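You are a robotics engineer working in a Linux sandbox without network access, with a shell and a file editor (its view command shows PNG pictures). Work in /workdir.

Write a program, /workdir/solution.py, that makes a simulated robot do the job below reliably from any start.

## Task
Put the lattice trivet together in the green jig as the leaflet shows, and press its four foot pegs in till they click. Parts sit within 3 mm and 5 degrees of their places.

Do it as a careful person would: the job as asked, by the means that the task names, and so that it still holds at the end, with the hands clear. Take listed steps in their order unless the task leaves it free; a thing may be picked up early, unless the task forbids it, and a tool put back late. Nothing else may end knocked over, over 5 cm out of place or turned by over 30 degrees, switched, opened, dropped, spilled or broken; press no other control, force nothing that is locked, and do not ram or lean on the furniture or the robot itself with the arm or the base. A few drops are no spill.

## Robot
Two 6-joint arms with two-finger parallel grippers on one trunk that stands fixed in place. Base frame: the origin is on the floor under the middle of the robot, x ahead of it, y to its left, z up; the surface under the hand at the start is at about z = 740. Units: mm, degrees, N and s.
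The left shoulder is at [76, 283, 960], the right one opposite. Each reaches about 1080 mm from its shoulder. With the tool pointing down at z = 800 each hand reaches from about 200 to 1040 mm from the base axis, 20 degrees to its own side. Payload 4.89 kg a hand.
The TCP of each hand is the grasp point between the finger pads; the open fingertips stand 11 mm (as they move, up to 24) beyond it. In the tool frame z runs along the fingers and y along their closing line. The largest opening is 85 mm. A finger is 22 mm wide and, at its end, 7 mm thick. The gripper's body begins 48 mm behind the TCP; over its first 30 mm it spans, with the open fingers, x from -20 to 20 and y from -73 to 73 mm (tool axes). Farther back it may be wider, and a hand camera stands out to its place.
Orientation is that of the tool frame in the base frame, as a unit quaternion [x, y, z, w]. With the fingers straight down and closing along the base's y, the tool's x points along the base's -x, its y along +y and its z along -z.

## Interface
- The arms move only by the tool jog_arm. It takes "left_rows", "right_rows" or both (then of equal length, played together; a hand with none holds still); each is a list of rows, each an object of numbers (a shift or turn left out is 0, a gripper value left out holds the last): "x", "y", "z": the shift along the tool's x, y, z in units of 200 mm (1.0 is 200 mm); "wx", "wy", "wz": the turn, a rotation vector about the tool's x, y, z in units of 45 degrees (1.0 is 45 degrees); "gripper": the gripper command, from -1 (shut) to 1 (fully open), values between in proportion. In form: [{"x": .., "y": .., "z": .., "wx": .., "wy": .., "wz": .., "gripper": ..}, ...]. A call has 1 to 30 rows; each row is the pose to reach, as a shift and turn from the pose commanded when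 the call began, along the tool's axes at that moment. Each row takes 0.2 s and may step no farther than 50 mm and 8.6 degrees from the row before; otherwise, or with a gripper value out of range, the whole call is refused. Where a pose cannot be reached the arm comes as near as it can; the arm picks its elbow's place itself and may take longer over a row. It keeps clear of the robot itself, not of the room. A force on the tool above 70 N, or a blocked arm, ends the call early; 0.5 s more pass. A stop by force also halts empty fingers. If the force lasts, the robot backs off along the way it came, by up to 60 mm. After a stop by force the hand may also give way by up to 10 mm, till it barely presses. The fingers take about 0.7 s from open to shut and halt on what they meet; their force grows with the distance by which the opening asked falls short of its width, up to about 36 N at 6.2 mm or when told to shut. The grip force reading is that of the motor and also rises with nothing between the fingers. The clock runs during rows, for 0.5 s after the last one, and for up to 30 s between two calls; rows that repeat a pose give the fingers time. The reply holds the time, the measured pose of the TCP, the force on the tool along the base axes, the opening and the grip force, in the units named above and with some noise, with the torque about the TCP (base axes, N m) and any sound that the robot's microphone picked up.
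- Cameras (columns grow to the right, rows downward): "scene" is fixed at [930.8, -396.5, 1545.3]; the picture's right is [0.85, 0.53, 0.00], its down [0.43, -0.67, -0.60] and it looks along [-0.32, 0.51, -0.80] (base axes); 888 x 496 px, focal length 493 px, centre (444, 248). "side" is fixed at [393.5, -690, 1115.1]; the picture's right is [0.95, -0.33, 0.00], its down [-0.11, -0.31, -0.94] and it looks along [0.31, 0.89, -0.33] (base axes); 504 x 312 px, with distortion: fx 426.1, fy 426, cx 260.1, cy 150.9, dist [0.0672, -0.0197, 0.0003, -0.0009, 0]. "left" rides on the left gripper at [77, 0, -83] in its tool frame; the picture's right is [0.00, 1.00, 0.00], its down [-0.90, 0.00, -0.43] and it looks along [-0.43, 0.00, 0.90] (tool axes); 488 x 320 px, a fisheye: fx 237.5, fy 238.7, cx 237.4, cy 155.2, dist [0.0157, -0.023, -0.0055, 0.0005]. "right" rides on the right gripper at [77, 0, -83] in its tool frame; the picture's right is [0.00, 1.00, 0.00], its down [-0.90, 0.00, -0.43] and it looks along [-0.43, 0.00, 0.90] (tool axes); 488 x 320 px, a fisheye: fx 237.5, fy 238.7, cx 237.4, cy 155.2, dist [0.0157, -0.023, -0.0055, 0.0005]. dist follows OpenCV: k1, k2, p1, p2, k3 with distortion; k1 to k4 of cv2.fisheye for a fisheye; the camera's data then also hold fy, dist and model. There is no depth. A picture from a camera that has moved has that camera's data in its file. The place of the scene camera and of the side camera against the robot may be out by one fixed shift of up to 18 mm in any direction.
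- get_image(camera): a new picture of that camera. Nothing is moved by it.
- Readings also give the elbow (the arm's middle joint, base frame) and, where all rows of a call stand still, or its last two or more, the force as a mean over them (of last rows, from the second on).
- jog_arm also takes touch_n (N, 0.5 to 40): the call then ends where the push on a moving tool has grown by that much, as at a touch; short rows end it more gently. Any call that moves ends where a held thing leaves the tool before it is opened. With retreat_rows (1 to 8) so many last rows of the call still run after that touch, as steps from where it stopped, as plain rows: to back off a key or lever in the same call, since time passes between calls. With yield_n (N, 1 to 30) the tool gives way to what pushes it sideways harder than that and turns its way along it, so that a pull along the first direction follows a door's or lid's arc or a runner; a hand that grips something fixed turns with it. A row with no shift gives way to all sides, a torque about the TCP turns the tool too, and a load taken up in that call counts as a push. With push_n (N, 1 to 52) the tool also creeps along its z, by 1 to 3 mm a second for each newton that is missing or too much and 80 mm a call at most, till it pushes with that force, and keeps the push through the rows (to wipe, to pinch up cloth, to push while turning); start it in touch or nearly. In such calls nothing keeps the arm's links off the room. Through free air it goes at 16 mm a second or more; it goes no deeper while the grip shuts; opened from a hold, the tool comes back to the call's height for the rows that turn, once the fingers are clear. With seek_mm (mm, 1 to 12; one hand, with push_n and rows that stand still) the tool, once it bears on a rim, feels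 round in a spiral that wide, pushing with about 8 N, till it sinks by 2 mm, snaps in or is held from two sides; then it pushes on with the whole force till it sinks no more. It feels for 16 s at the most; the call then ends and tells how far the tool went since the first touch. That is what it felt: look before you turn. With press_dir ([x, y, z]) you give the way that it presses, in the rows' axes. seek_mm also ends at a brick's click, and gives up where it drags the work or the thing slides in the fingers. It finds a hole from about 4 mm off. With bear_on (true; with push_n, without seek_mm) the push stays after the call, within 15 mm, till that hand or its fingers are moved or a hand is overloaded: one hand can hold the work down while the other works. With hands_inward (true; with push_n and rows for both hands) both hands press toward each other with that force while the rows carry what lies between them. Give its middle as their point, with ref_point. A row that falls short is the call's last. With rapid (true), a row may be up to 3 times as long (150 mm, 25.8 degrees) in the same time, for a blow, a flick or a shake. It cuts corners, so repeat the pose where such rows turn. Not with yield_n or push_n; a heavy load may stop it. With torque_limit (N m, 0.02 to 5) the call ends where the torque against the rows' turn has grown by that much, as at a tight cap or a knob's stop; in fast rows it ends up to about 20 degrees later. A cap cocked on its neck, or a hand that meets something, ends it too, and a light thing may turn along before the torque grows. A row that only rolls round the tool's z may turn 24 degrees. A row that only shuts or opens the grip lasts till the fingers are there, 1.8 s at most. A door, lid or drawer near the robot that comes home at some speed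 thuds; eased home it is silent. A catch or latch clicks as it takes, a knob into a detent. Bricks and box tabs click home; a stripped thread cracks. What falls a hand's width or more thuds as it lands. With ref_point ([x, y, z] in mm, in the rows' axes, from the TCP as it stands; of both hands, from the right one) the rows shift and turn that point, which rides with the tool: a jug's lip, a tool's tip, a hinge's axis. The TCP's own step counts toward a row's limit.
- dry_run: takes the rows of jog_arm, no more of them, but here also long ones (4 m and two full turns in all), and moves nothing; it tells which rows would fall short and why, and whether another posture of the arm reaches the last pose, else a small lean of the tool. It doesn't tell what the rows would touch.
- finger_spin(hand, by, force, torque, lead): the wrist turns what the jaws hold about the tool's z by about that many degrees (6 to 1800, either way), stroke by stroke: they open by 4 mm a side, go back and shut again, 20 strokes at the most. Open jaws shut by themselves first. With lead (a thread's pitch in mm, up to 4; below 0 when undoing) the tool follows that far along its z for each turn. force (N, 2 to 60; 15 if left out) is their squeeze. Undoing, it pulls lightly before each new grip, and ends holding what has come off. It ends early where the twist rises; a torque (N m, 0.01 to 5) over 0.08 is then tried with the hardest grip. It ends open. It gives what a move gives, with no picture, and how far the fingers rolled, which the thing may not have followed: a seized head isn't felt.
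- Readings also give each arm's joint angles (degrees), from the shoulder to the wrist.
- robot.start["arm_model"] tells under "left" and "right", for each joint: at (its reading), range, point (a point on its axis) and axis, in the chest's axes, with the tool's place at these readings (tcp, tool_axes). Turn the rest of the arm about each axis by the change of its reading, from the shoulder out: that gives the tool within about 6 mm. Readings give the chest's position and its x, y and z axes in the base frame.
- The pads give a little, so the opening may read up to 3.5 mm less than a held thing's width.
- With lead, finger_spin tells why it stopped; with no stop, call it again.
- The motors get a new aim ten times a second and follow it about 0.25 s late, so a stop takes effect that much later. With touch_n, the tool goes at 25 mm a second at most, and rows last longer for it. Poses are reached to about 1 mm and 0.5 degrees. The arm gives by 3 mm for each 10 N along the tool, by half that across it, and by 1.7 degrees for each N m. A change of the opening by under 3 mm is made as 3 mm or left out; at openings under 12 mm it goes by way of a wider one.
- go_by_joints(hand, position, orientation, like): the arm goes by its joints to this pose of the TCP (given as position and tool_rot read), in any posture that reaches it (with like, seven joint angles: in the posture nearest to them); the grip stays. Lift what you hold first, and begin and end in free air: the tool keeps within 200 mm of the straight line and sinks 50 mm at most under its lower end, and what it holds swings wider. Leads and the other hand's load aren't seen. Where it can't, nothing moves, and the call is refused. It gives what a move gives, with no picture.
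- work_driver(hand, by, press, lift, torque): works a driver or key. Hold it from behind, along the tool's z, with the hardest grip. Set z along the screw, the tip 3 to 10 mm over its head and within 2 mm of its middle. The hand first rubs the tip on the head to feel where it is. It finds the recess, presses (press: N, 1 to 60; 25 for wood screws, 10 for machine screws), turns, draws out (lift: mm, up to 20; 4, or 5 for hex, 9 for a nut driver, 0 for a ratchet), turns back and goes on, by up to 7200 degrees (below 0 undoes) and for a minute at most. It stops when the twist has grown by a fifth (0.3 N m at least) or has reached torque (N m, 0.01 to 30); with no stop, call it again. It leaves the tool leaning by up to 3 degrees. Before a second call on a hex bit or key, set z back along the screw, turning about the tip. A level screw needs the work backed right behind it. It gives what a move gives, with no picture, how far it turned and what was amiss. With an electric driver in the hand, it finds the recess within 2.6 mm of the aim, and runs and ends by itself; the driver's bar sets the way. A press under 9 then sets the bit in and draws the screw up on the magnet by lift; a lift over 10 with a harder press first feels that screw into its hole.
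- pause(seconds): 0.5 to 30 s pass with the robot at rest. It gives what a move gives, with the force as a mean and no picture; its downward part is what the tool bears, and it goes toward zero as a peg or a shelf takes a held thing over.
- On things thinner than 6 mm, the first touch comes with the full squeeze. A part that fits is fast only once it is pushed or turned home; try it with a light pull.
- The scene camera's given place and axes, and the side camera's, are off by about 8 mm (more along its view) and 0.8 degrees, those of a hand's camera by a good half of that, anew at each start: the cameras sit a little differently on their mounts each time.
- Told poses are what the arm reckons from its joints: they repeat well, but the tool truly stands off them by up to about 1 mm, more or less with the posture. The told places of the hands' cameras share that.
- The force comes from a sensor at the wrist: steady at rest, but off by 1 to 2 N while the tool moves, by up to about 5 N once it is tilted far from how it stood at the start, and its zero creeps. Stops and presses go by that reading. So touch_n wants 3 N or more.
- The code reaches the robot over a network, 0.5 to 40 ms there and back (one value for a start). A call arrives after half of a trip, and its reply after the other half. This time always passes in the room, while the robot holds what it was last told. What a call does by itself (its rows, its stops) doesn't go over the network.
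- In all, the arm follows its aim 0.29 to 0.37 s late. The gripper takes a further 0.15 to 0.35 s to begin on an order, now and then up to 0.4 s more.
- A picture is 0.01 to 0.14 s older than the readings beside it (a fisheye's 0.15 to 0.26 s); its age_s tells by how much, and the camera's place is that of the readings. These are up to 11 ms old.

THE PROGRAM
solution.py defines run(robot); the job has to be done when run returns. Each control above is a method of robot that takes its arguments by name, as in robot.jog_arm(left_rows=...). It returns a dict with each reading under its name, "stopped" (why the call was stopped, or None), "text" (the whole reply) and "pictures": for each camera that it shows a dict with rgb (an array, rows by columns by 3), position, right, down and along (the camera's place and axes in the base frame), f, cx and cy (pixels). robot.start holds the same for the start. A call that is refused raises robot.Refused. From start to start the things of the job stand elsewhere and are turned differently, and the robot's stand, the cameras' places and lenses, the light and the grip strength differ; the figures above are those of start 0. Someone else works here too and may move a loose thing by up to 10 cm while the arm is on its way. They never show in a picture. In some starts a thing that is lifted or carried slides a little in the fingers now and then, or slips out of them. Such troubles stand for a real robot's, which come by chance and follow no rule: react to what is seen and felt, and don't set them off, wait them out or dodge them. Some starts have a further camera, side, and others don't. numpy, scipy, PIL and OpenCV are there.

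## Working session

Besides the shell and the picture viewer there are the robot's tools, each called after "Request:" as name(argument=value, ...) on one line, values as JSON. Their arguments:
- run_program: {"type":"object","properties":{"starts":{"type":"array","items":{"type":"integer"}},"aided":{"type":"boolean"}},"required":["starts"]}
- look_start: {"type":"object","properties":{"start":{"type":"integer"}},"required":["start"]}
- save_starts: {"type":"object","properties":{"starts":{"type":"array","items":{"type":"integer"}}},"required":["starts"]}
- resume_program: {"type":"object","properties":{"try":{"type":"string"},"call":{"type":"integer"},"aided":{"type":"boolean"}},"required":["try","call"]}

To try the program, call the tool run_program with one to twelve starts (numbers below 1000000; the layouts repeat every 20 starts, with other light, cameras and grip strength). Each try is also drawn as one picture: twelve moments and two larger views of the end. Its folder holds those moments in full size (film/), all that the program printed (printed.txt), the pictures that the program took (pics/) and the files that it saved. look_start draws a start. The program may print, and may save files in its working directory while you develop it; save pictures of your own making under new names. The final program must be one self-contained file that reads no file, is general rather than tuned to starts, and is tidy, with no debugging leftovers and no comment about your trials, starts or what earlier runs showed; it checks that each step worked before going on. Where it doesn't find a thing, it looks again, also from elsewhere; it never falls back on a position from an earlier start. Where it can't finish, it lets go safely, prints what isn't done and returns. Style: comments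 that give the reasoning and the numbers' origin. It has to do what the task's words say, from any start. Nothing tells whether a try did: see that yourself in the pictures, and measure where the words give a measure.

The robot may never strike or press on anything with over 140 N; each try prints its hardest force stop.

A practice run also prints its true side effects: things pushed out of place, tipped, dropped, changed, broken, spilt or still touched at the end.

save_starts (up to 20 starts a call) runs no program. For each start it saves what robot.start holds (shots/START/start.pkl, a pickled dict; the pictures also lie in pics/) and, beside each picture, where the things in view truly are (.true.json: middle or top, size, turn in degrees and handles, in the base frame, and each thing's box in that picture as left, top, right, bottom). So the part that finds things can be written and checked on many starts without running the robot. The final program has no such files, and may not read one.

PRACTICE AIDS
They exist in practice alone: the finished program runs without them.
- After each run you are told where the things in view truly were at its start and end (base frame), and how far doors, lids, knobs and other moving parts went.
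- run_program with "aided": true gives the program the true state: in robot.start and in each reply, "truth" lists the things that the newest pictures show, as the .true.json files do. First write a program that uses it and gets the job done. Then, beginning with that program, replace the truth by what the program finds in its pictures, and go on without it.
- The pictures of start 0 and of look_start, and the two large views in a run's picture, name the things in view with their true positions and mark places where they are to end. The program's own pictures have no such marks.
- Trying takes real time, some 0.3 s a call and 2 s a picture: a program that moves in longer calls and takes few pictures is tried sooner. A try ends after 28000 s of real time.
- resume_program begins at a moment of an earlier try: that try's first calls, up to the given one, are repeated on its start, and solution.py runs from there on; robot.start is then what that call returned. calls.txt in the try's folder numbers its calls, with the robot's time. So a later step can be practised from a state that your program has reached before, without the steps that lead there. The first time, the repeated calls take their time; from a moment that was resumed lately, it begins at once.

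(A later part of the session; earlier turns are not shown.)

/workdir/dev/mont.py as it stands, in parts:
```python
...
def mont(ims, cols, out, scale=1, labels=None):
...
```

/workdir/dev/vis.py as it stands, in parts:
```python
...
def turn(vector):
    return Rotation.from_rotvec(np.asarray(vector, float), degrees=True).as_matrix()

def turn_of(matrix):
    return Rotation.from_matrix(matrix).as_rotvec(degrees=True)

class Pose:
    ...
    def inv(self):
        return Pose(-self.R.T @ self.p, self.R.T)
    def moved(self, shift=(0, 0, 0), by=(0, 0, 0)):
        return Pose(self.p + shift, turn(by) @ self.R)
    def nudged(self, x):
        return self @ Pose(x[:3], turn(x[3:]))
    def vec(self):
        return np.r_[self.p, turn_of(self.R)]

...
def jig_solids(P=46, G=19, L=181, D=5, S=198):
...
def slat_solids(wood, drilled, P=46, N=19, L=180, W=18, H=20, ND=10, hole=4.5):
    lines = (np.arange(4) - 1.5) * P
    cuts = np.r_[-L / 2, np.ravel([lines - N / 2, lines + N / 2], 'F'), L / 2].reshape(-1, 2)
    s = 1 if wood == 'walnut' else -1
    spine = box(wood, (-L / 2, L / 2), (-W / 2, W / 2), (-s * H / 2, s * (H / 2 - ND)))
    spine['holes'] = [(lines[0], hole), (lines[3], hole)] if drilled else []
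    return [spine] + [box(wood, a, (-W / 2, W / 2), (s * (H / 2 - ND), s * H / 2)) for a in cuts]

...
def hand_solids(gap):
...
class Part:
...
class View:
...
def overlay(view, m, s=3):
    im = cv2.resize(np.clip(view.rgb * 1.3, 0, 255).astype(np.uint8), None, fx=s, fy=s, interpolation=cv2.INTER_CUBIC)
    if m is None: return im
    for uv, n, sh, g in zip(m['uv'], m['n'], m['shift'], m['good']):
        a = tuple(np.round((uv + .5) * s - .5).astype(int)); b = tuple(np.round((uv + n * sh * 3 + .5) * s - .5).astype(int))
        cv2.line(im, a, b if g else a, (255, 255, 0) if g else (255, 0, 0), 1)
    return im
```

View /tmp/a.png

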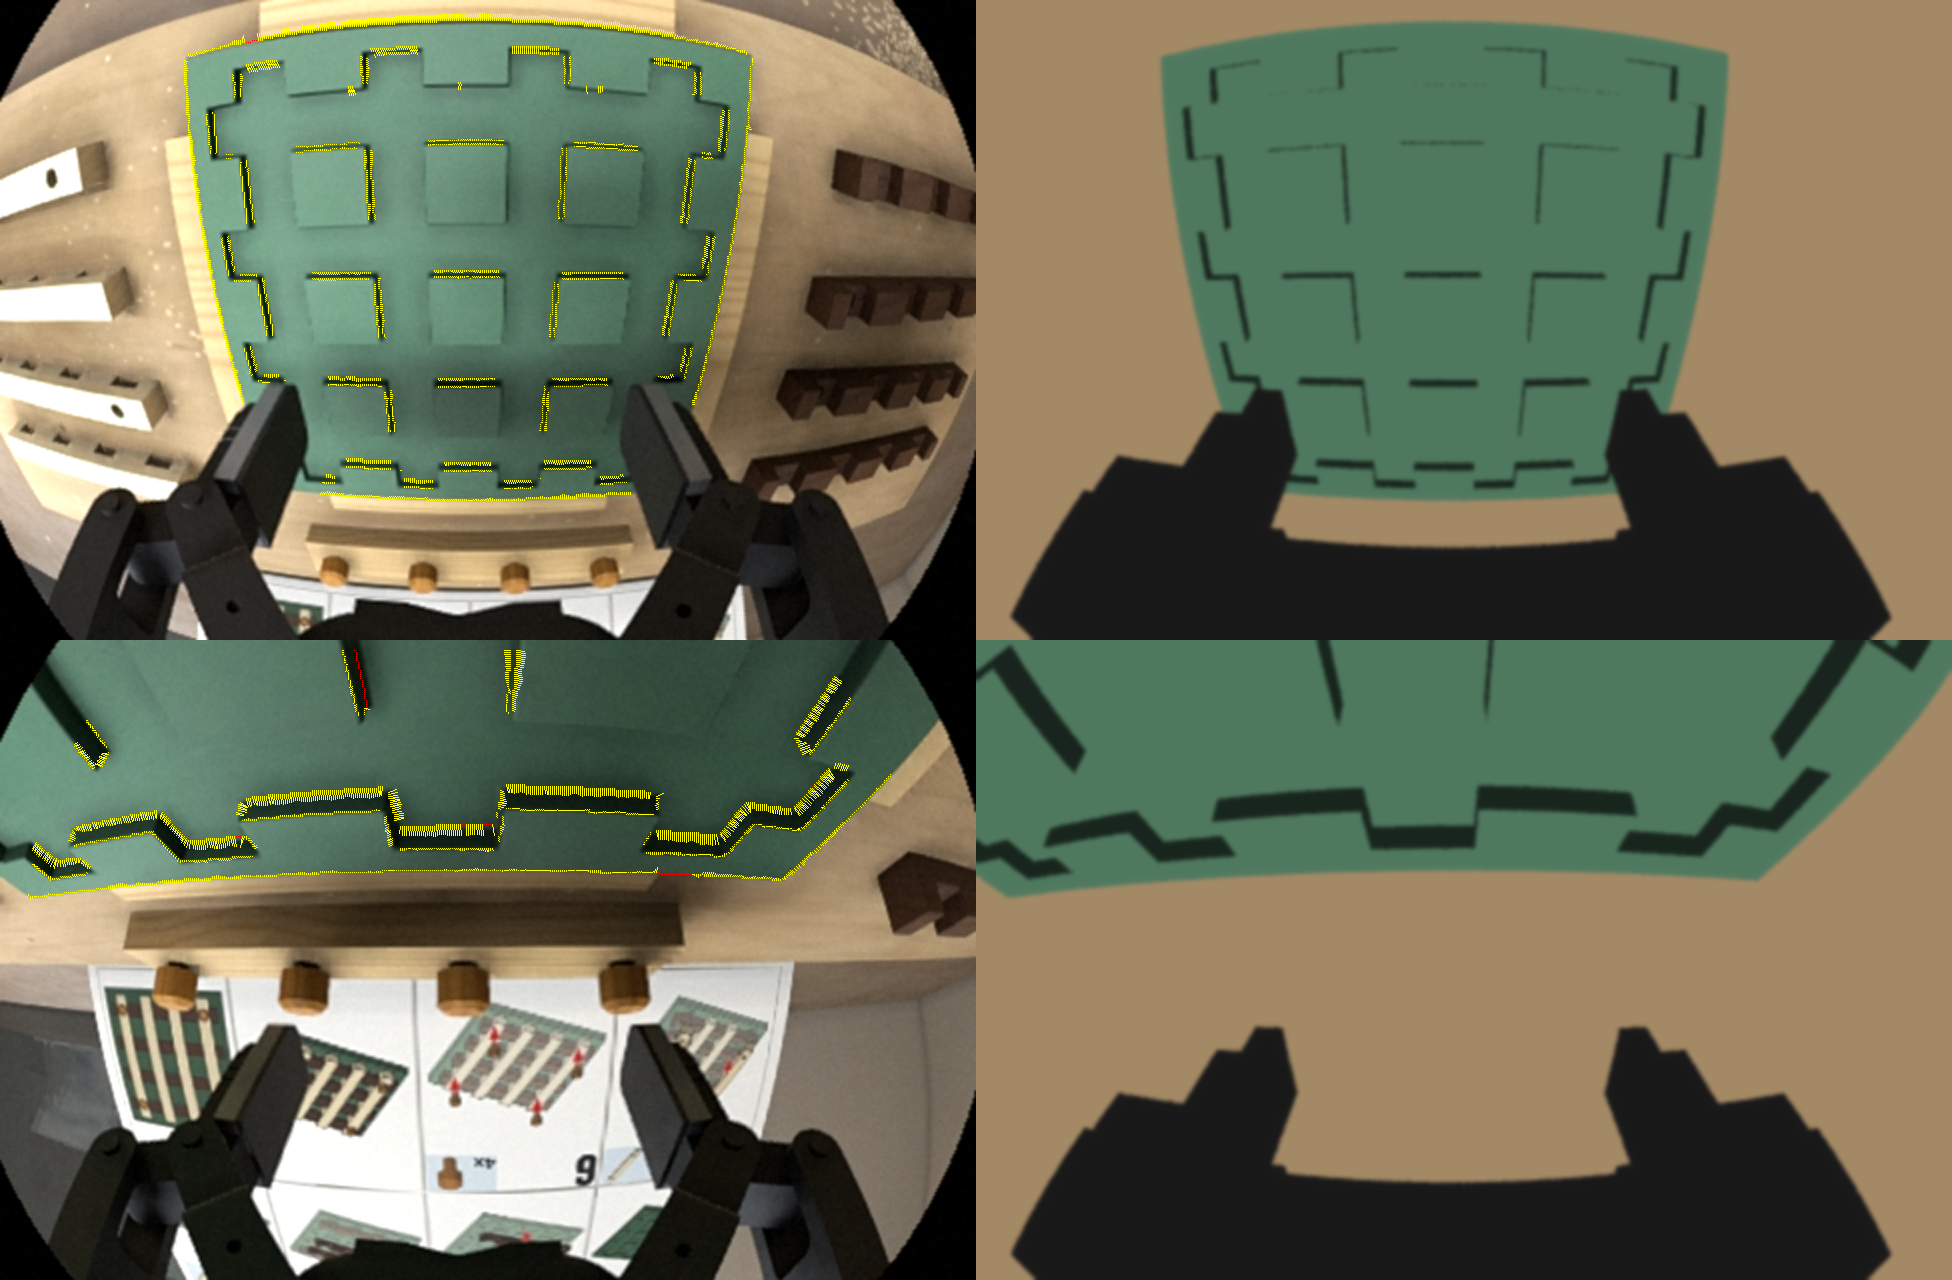

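```bash
cd /workdir/dev; cat > t2.py <<'EOF'
import pickle,time; from mont import *; from vis import *
np.set_printoptions(precision=2,suppress=True,linewidth=200)
S=pickle.load(open('../runs/002_start0/shots.pkl','rb'))
def descend(cost,par,steps,rounds=2):
    for r in range(rounds):
        for k,st in steps.items():
            c=[cost({**par,k:par[k]+s*st}) for s in (-1,0,1)]
            den=c[0]-2*c[1]+c[2]
            d=np.clip((c[0]-c[2])/(2*den),-1.5,1.5) if den>0 else (-1 if c[0]<c[2] else 1)
            par[k]=round(par[k]+d*st,2)
        print(par,c[1],flush=True)
if __name__=='__main__':
    views=[]
    for i in (1,2,3,13,12):
        v=View(S[i]['pic']); tool=Pose(S[i]['p'],S[i]['R']); v.hand=Part(hand_solids(85),tool)
        jig=Part(jig_solids(),Pose((653,70,772))); fit(v,[jig],{jig:[20,20,20,5,5,5]},(12,5,2)); views.append((v,jig.pose,v.f.copy()))
    def cost(par):
        c=0
        for v,pose,f in views:
            jig=Part(jig_solids(**{k:x for k,x in par.items() if k!='blur'}),pose); fit(v,[jig],{jig:[20,20,20,5,5,5]},(2.5,),par['blur']); c+=jig.rms**2
        return c/len(views)
    descend(cost,dict(P=46,G=19,L=181,D=5,S=198,blur=.9),dict(D=.4,G=.3,L=.4,S=.4,P=.1,blur=.2),3)
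EOF
python3 t2.py
```

```text
{'P': np.float64(46.08), 'G': np.float64(18.97), 'L': np.float64(181.45), 'D': 4.6, 'S': np.float64(197.61), 'blur': np.float64(0.85)} 0.07771624786908085
{'P': np.float64(46.08), 'G': np.float64(18.85), 'L': np.float64(181.24), 'D': np.float64(4.56), 'S': np.float64(197.61), 'blur': np.float64(0.82)} 0.07359078027875805
{'P': np.float64(46.09), 'G': np.float64(18.76), 'L': np.float64(181.2), 'D': np.float64(4.51), 'S': np.float64(197.58), 'blur': np.float64(0.87)} 0.07205701601649844
```

```bash
cd /workdir/dev; cat > t3.py <<'EOF'
import pickle,time; from mont import *; from vis import *
S=pickle.load(open('../runs/003_start0/shots.pkl','rb'))
S2=pickle.load(open('../runs/002_start0/shots.pkl','rb'))
def crop(s,x,y,w=80,h=60): return s['pic']['rgb'][y:y+h,x:x+w]
ims=[crop(S2[2],160,80),crop(S2[13],150,70),crop(S2[13],190,145),crop(S[23],220,50),crop(S[11],195,10),crop(S[11],195,60),crop(S[17],192,150),crop(S[18],192,160),crop(S2[10],180,140),crop(S2[7],200,45),crop(S[23],200,140),crop(S2[12],200,170)]
ims=[np.clip(255*(i/255.)**.7,0,255).astype(np.uint8) for i in ims]
mont(ims,4,'/tmp/a.png',6)
im=S2[10]['pic']['rgb']
print(im[64:80,260,1]); print(im[100:116,260,1])
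im=S[11]['pic']['rgb']; print(im[110,200:220,1]);print(im[110,244:260,1])
EOF
python3 t3.py
```

```text
[ 94  92  94 101 106 106 124 176 209 218 217 218 217 216 216 216]
[191 192 189 185 182 164 124  87  84  84  87  89  88  88  89  90]
[62 61 61 62 62 60 62 62 45 29 35 37 35 37 39 39 40 39 38 39]
[36 33 34 33 33 35 32 35 45 46 45 47 49 50 49 50]
```

View /tmp/a.png

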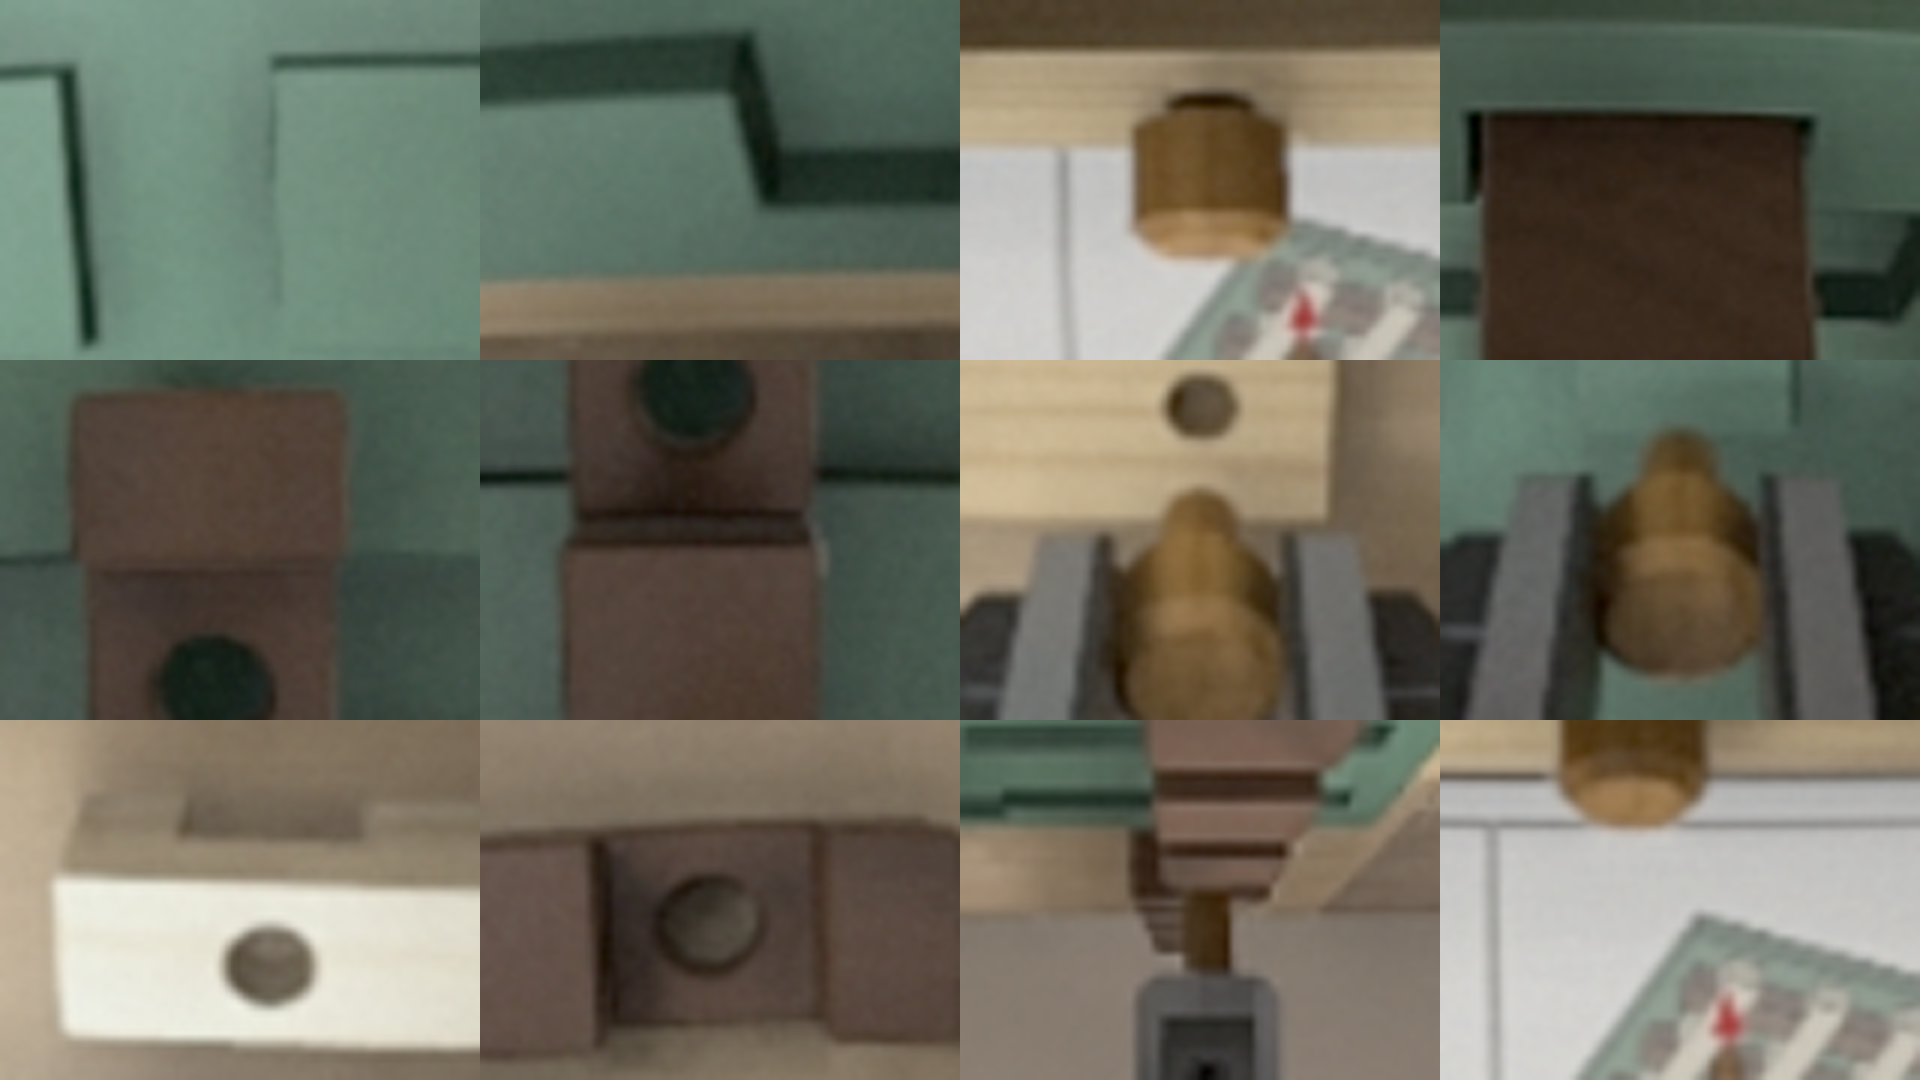

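```bash
cd /workdir/dev; cat > t4.py <<'EOF'
import pickle,time; from mont import *; from vis import *; from t2 import descend
np.set_printoptions(precision=2,suppress=True,linewidth=200)
S2=pickle.load(open('../runs/002_start0/shots.pkl','rb'))
S3=pickle.load(open('../runs/003_start0/shots.pkl','rb'))
JS=jig_solids(G=18.9,L=181,D=4.7,S=197.6)
def mk(s,gap,mount=np.zeros(6)):
    v=View(s['pic']); v.tool=Pose(s['p'],s['R']); v.hand=Part(hand_solids(gap),v.tool); v.pose=v.told.nudged(mount); return v
obs=[]
for i in (0,1,2,3,4,11,12,13):
    v=mk(S2[i],85); jig=Part(JS,Pose((653,70,772))); fit(v,[jig],{jig:[20,20,20,5,5,5]},(12,5,2,2)); obs.append((v.told,v.told.inv()@jig.pose))
C=np.array([[x,y,0] for x in (-70,70) for y in (-70,70)])
def res(x): return np.concatenate([((t.nudged(x[:6])@o)(C)-Pose(x[6:9],turn([0,0,x[9]]))(C)).ravel() for t,o in obs])
r=least_squares(res,np.r_[np.zeros(6),653,70,772,0]); print(r.x); print(res(r.x).reshape(-1,12))
M=r.x[:6]; pickle.dump(M,open('/tmp/M0.pkl','wb'))
views=[]
def slat(w,d,c,yaw): return (w,d,Pose(c,turn([0,0,yaw])))
W=[slat('walnut',0,(590,315,769),-89),slat('walnut',1,(646,315,769),-88),slat('walnut',1,(702,315,769),-92),slat('walnut',0,(758,315,769),-91)]
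A=[slat('maple',1,(590,-175,769),-88),slat('maple',0,(646,-175,769),-89),slat('maple',1,(702,-175,769),-92),slat('maple',0,(758,-175,769),-91)]
ims=[]
for s,gap,L in ((S2[6],85,W),(S2[7],85,W),(S2[5],85,W),(S2[9],85,A),(S2[10],85,A)):
    v=mk(s,gap,M); parts=[Part(slat_solids(w,d),p) for w,d,p in L]
    m=fit(v,parts,{p:[9,9,2,1,1,5] for p in parts},(6,3,2))
    for p in parts: print(p.pose.vec(),p.seen,round(p.support,2),round(p.rms,2))
    views.append((v,[(w,d,p.pose) for (w,d,_),p in zip(L,parts)])); ims.append(overlay(v,m,2))
v=mk(S3[11],18,M); jig=Part(JS,Pose((653,70,772))); s=Part(slat_solids('walnut',1),v.tool@Pose((0,0,19),np.diag([1,-1,-1])))
m=fit(v,[jig,s],{jig:[3,3,3,1,1,1],s:[5,1,3,1,3,1]},(6,3,2)); ims.append(overlay(v,m,2))
print(jig.pose.vec(),s.pose.vec(),(v.tool.inv()@s.pose).p,s.support,s.rms,np.sqrt(np.diag(s.cov)))
mont(ims,2,'/tmp/a.png')
for sub in (views[:3],views[3:]):
  def cost(par):
    c=[]
    for v,L in sub:
        parts=[Part(slat_solids(w,d,**par),p) for w,d,p in L]; fit(v,parts,{p:[9,9,2,1,1,5] for p in parts},(2.5,)); c+=[p.rms**2 for p in parts if p.seen>200]
    return np.mean(c)
  descend(cost,dict(P=46,N=19,L=180,W=18,ND=10,hole=4.5),dict(N=.3,L=.4,W=.3,ND=.5,hole=.25,P=.1),2)
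EOF
python3 t4.py | sed 's/np.float64//g'
```

```text
[  2.72   2.19  -2.2   -0.25   0.36   0.2  651.36  70.21 771.91  -0.02]
[[-0.   -0.25 -0.03  0.16 -0.25 -0.06 -0.   -0.42  0.24  0.16 -0.42  0.21]
 [ 0.06  0.13 -0.02  0.11  0.13  0.    0.06  0.08  0.14  0.11  0.08  0.16]
 [-0.14  0.03 -0.51 -0.09  0.02 -0.44 -0.14 -0.03 -0.18 -0.09 -0.03 -0.12]
 [-0.13  0.13 -0.21 -0.04  0.13  0.44 -0.13  0.04 -0.29 -0.04  0.04  0.36]
 [ 0.23  0.25  0.33  0.25  0.25  0.02  0.23  0.24  0.03  0.25  0.24 -0.28]
 [-0.02 -0.16 -0.86 -0.06 -0.16 -0.52 -0.02 -0.12 -0.27 -0.07 -0.12  0.07]
 [-0.13  0.16  0.95 -0.02  0.16  0.85 -0.13  0.05 -0.46 -0.02  0.05 -0.56]
 [ 0.14 -0.28  0.47 -0.3  -0.28  0.85  0.13  0.16 -0.34 -0.3   0.16  0.03]]
[588.56 315.12 768.79   0.18   0.02 -89.41] 853 0.67 0.34
[644.94 315.2  768.58   0.28  -0.41 -87.79] 1079 0.9 0.4
[701.6  314.97 768.34   0.96  -0.78 -92.14] 579 0.77 0.45
[758.86 315.39 768.19   0.19  -0.23 -90.61] 221 0.77 0.36
[590.66 315.35 769.39   0.21  -0.17 -89.65] 285 0.47 0.32
[644.53 314.52 768.92   0.55  -0.42 -87.82] 926 0.83 0.37
[701.24 314.46 768.31   0.31  -1.02 -92.56] 866 0.78 0.42
[757.97 314.62 768.4    0.38  -1.52 -91.33] 366 0.81 0.4
[587.42 314.87 767.64  -0.46  -0.75 -89.08] 667 0.91 0.33
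[644.33 315.07 768.64   0.16  -0.37 -87.77] 680 0.74 0.42
[700.79 314.77 767.86  -0.52  -0.28 -92.45] 803 0.88 0.36
[757.34 314.9  767.4   -0.41  -1.06 -91.48] 519 0.91 0.41
[ 588.7  -174.75  768.48    0.03   -0.04  -87.79] 717 1.0 0.15
[ 644.71 -174.86  768.25   -0.71    0.73  -89.26] 805 0.7 0.16
[ 700.69 -174.98  768.79    0.17    0.11  -92.18] 540 0.63 0.16
[ 756.83 -175.01  768.93   -0.01   -0.01  -90.7 ] 290 0.54 0.08
[ 589.01 -178.19  768.86   -0.03    0.02  -87.79] 208 0.38 0.21
[ 645.35 -174.75  767.6     1.18    0.21  -89.11] 690 0.94 0.22
[ 701.22 -174.6   768.68    0.25    0.16  -92.13] 795 0.7 0.14
[ 757.89 -174.51  768.94   -0.03   -0.05  -91.19] 267 0.46 0.12
[651.64  70.34 772.37   0.03   0.22  -0.05] [583.61  68.71 785.66  -0.09   0.07  90.13] [-1.18 -0.3  19.24] 0.6691176470588235 0.3668538627526208 [0.1  0.2  0.2  0.55 0.25 0.17]
{'P': (46.09), 'N': 19.3, 'L': (180.15), 'W': (17.55), 'ND': (10.75), 'hole': (4.69)} 0.10761429164020055
{'P': (46.11), 'N': 19.6, 'L': (180.14), 'W': (17.49), 'ND': (10.75), 'hole': (4.61)} 0.10607007419971075
{'P': (46.05), 'N': 19.3, 'L': (179.63), 'W': (17.86), 'ND': 9.5, 'hole': (4.49)} 0.020961715639245496
{'P': (46.07), 'N': 19.0, 'L': (179.45), 'W': (17.88), 'ND': (9.24), 'hole': (4.48)} 0.02041989956347222
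```

View /tmp/a.png

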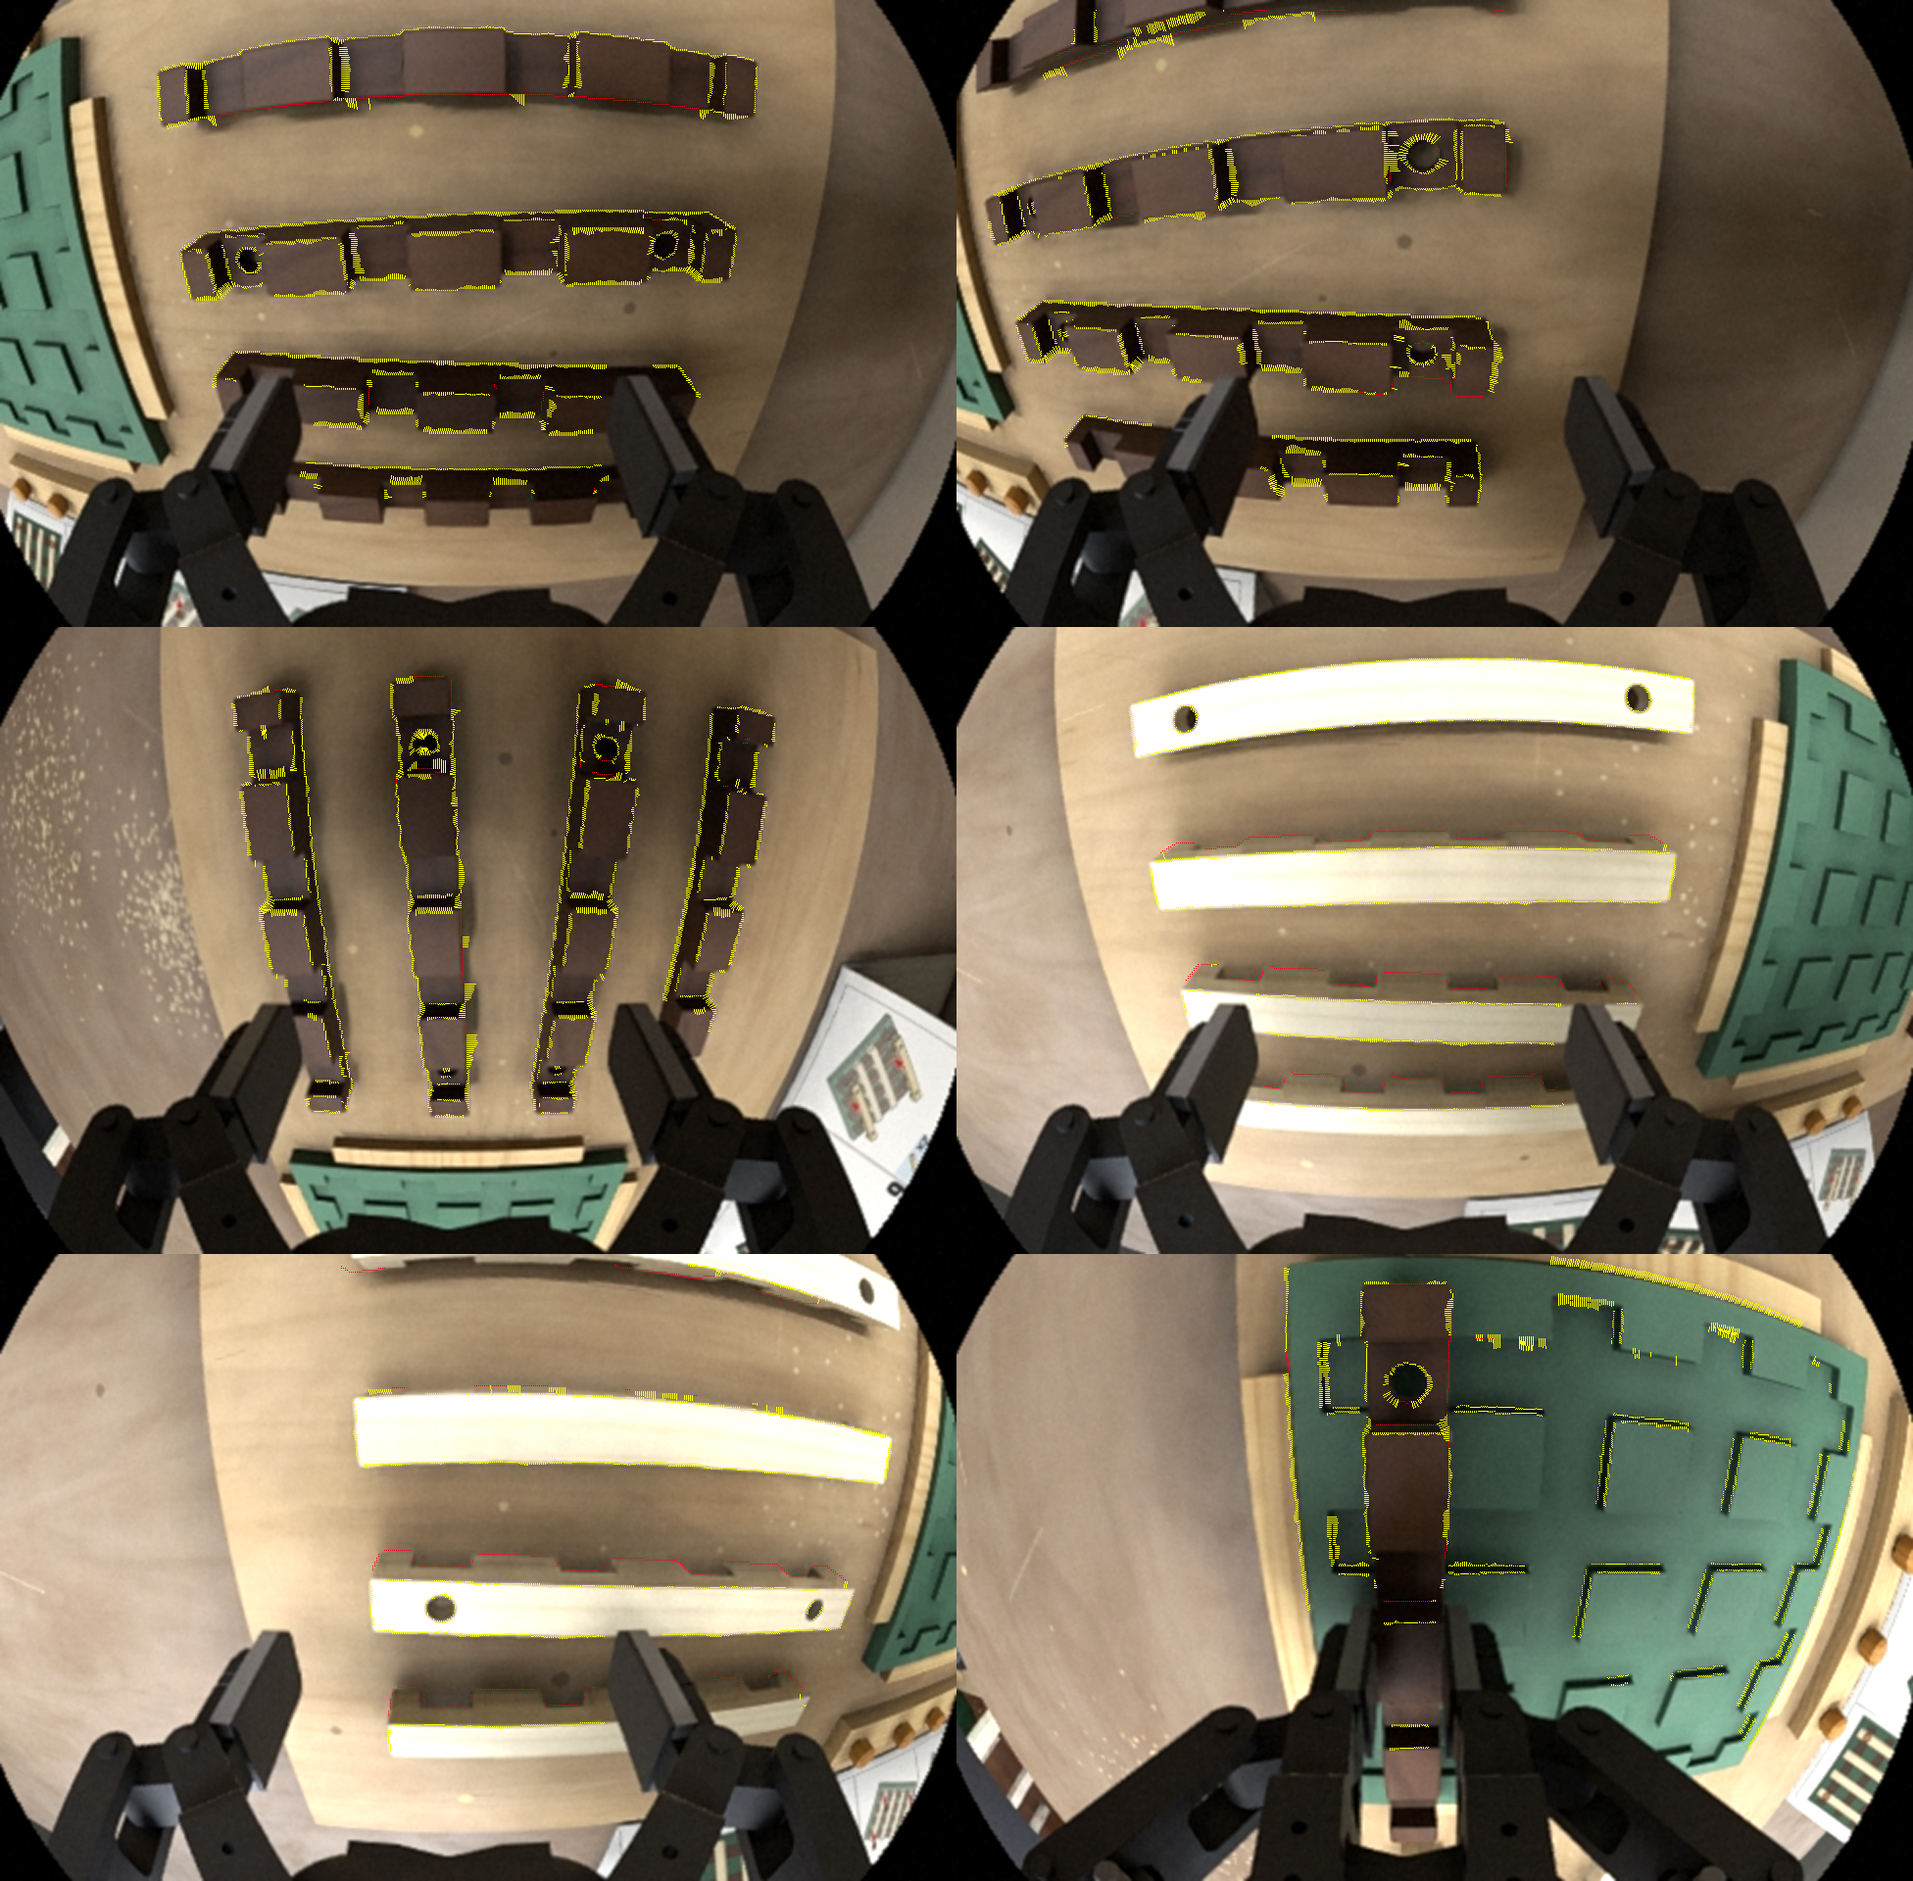

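```bash
cd /workdir; cat dev/vis.py > solution.py; cat >> solution.py <<'EOF'
R0=np.diag([-1.,1,-1])
class Arm:
    def __init__(s,robot,side):
        s.robot,s.side=robot,side; s.take(robot.start); s.aim=s.pose
    def take(s,r):
        s.r=r; s.pose=Pose(r[s.side+'_position'],Rotation.from_quat(r[s.side+'_tool_rot']).as_matrix()); return r
    def play(s,poses,**kw):
        rows=[dict(zip(('x','y','z','wx','wy','wz'),map(float,(s.aim.inv()@p).vec()/([200]*3+[45]*3)))) for p in poses]
        s.aim=poses[-1]
        return s.take(s.robot.jog_arm(**{s.side+'_rows':rows},**kw))
    def line(s,a,b,step):
        d=(a.inv()@b).vec(); n=int(max(1,np.ceil(np.linalg.norm(d[:3])/step),np.ceil(np.linalg.norm(d[3:])/8)))
        return [a.nudged(d*i/n) for i in range(1,n+1)]
def run(robot):
    np.set_printoptions(precision=2, suppress=True, linewidth=200)
    L=Arm(robot,'left'); rng=np.random.default_rng(0)
    Rr=Arm(robot,'right'); Rr.play(Rr.line(Rr.aim,Pose((500,-400,1000),R0),40))
    def err(T): return np.r_[L.pose.p-T.p,turn_of(L.pose.R@T.R.T)]
    for mode in ('fast','slowdown','slower','dither','ditherslow','diag','diagslow'):
        E=[]
        for k in range(6):
            T=Pose((653,70,850),turn([0,0,-90])@R0)
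            A=T.moved(np.r_[rng.uniform(-40,40,2),30],[0,0,rng.uniform(-10,10)])
            L.play(L.line(L.aim,A,40))
            H=T.moved((0,0,12)); P=L.line(A,H,20)
            if mode=='fast': P+=[T]
            if mode=='slowdown': P+=L.line(H,T,2)
            if mode=='slower': P+=L.line(H,T,.6)
            if mode=='dither': P+=[T.moved(np.array([1,1,1])*a,[0,0,a*.4]) for a in (4,4,-3,-3,2.2,2.2,-1.6,-1.6,1.2,1.2,-.9,-.9,.6,.6,-.3,-.3,0)]
            if mode=='ditherslow': P+=[T.moved(np.array([np.cos(i*np.pi/3),np.sin(i*np.pi/3),0])*a+[0,0,a],[0,0,a*.4*np.cos(i*np.pi/3)]) for i,a in enumerate(np.linspace(3,0,22))]
            if mode in('diag','diagslow'):
                H=T.moved((3,3,8),(0,0,2)); P=L.line(A,H,20)+L.line(H,T,1.5 if mode=='diag' else .6)
            L.play(P+[T]); E.append(err(T))
        E=np.array(E); print(mode,'mean',E.mean(0),'std',E.std(0))
EOF
```

```text
(no output)
```

Request:
run_program(starts=[0,7])

```text
start 0: the program ran to its end; ended at 217 s after 85 calls; force stops 0; side effects: none; picture: runs/004_start0/film.png
truly, at the start (base frame, mm): drilled walnut slat middle [646.0, 315.0, 769.0], turned -88.0 degrees; drilled maple slat middle [702.0, -175.0, 769.0], turned -92.0 degrees; plain walnut slat middle [590.0, 315.0, 769.0], turned -89.0 degrees; plain maple slat middle [758.0, -175.0, 769.0], turned -91.0 degrees; plain walnut slat middle [758.0, 315.0, 769.0], turned -91.0 degrees; plain maple slat middle [646.0, -175.0, 769.0], turned -89.0 degrees; drilled walnut slat middle [702.0, 315.0, 769.0], turned -92.0 degrees; drilled maple slat middle [590.0, -175.0, 769.0], turned -88.0 degrees; foot peg middle [808.0, 145.0, 774.0], turned -90.0 degrees; foot peg middle [808.0, 95.0, 774.0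], turned -90.0 degrees; foot peg middle [808.0, 45.0, 774.0], turned -90.0 degrees; foot peg middle [808.0, -5.0, 774.0], turned -90.0 degrees; trivet jig middle [653.0, 70.0, 766.0], turned -90.0 degrees; trivet kit board middle [695.0, 70.0, 757.0], turned -90.0 degrees
truly, at the end (base frame, mm): drilled walnut slat middle [646.0, 315.0, 769.0], turned -88.0 degrees; drilled maple slat middle [702.0, -175.0, 769.0], turned -92.0 degrees; plain walnut slat middle [590.0, 315.0, 769.0], turned -89.0 degrees; plain maple slat middle [758.0, -175.0, 769.0], turned -91.0 degrees; plain walnut slat middle [758.0, 315.0, 769.0], turned -91.0 degrees; plain maple slat middle [646.0, -175.0, 769.0], turned -89.0 degrees; drilled walnut slat middle [702.0, 315.0, 769.0], turned -92.0 degrees; drilled maple slat middle [590.0, -175.0, 769.0], turned -88.0 degrees; foot peg middle [808.0, 145.0, 774.0], turned -90.0 degrees; foot peg middle [808.0, 95.0, 774.0], turned -90.0 degrees; foot peg middle [808.0, 45.0, 774.0], turned -90.0 degrees; foot peg middle [808.0, -5.0, 774.0], turned -90.0 degrees; trivet jig middle [653.0, 70.0, 766.0], turned -90.0 degrees; trivet kit board middle [695.0, 70.0, 757.0], turned -90.0 degrees; trivet leaflet middle [980.0, 70.0, 873.0], turned -90.0 degrees; walnut candle block middle [485.0, -650.0, 754.0], turned 98.0 degrees
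fast mean [ 0.28  0.03  0.25 -0.15  0.04 -0.01] std [0.2  0.19 0.26 0.03 0.06 0.09]
slowdown mean [ 0.1  -0.1   0.17 -0.09  0.12  0.01] std [0.31 0.21 0.26 0.03 0.09 0.11]
slower mean [ 0.02 -0.02  0.27 -0.08  0.11 -0.04] std [0.11 0.17 0.15 0.   0.06 0.17]
dither mean [-0.1  -0.15  0.17 -0.22  0.11 -0.08] std [0.23 0.43 0.14 0.06 0.11 0.12]
ditherslow mean [ 0.2  -0.13  0.12 -0.07  0.15 -0.05] std [0.3  0.16 0.2  0.07 0.1  0.11]
diag mean [-0.13 -0.3   0.17  0.04  0.12  0.12] std [0.24 0.24 0.34 0.11 0.11 0.09]
diagslow mean [ 0.05  0.03  0.15 -0.07  0.18  0.14] std [0.26 0.54 0.17 0.06 0.06 0.11]

start 7: the program ran to its end; ended at 210 s after 85 calls; force stops 0; side effects: none; picture: runs/004_start7/film.png
truly, at the start (base frame, mm): drilled walnut slat middle [646.0, 265.0, 769.0], turned -88.0 degrees; drilled maple slat middle [702.0, -225.0, 769.0], turned -92.0 degrees; plain walnut slat middle [590.0, 265.0, 769.0], turned -89.0 degrees; plain maple slat middle [758.0, -225.0, 769.0], turned -91.0 degrees; plain walnut slat middle [758.0, 265.0, 769.0], turned -91.0 degrees; plain maple slat middle [646.0, -225.0, 769.0], turned -89.0 degrees; drilled walnut slat middle [702.0, 265.0, 769.0], turned -92.0 degrees; drilled maple slat middle [590.0, -225.0, 769.0], turned -88.0 degrees; foot peg middle [808.0, 95.0, 774.0], turned -90.0 degrees; foot peg middle [808.0, 45.0, 774.0], turned -90.0 degrees; foot peg middle [808.0, -5.0, 774.0], turned -90.0 degrees; foot peg middle [808.0, -55.0, 774.0], turned -90.0 degrees; trivet jig middle [653.0, 20.0, 766.0], turned -90.0 degrees; trivet kit board middle [695.0, 20.0, 757.0], turned -90.0 degrees
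truly, at the end (base frame, mm): drilled walnut slat middle [646.0, 265.0, 769.0], turned -88.0 degrees; drilled maple slat middle [702.0, -225.0, 769.0], turned -92.0 degrees; plain walnut slat middle [590.0, 265.0, 769.0], turned -89.0 degrees; plain maple slat middle [758.0, -225.0, 769.0], turned -91.0 degrees; plain walnut slat middle [758.0, 265.0, 769.0], turned -91.0 degrees; plain maple slat middle [646.0, -225.0, 769.0], turned -89.0 degrees; drilled walnut slat middle [702.0, 265.0, 769.0], turned -92.0 degrees; drilled maple slat middle [590.0, -225.0, 769.0], turned -88.0 degrees; foot peg middle [808.0, 95.0, 774.0], turned -90.0 degrees; foot peg middle [808.0, 45.0, 774.0], turned -90.0 degrees; foot peg middle [808.0, -5.0, 774.0], turned -90.0 degrees; foot peg middle [808.0, -55.0, 774.0], turned -90.0 degrees; trivet jig middle [653.0, 20.0, 766.0], turned -90.0 degrees; trivet kit board middle [695.0, 20.0, 757.0], turned -90.0 degrees; trivet leaflet middle [979.0, 127.0, 873.0], turned -91.0 degrees; walnut candle block middle [485.0, -700.0, 754.0], turned 98.0 degrees
fast mean [-0.23  0.02  0.12  0.05 -0.05 -0.01] std [0.2  0.17 0.25 0.13 0.06 0.14]
slowdown mean [-0.03  0.33  0.23 -0.07 -0.04 -0.01] std [0.09 0.15 0.27 0.03 0.11 0.12]
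slower mean [-0.25  0.17  0.17 -0.16  0.05 -0.03] std [0.14 0.22 0.11 0.09 0.08 0.17]
dither mean [-0.42 -0.15 -0.12 -0.14  0.05 -0.07] std [0.28 0.27 0.41 0.06 0.08 0.2 ]
ditherslow mean [-0.18  0.12  0.23  0.11  0.08  0.07] std [0.29 0.28 0.27 0.08 0.08 0.21]
diag mean [-0.02 -0.17  0.18  0.07 -0.09  0.08] std [0.27 0.18 0.26 0.1  0.07 0.13]
diagslow mean [ 0.22  0.03  0.02 -0.03  0.11  0.07] std [0.09 0.11 0.4  0.14 0.11 0.2 ]
```

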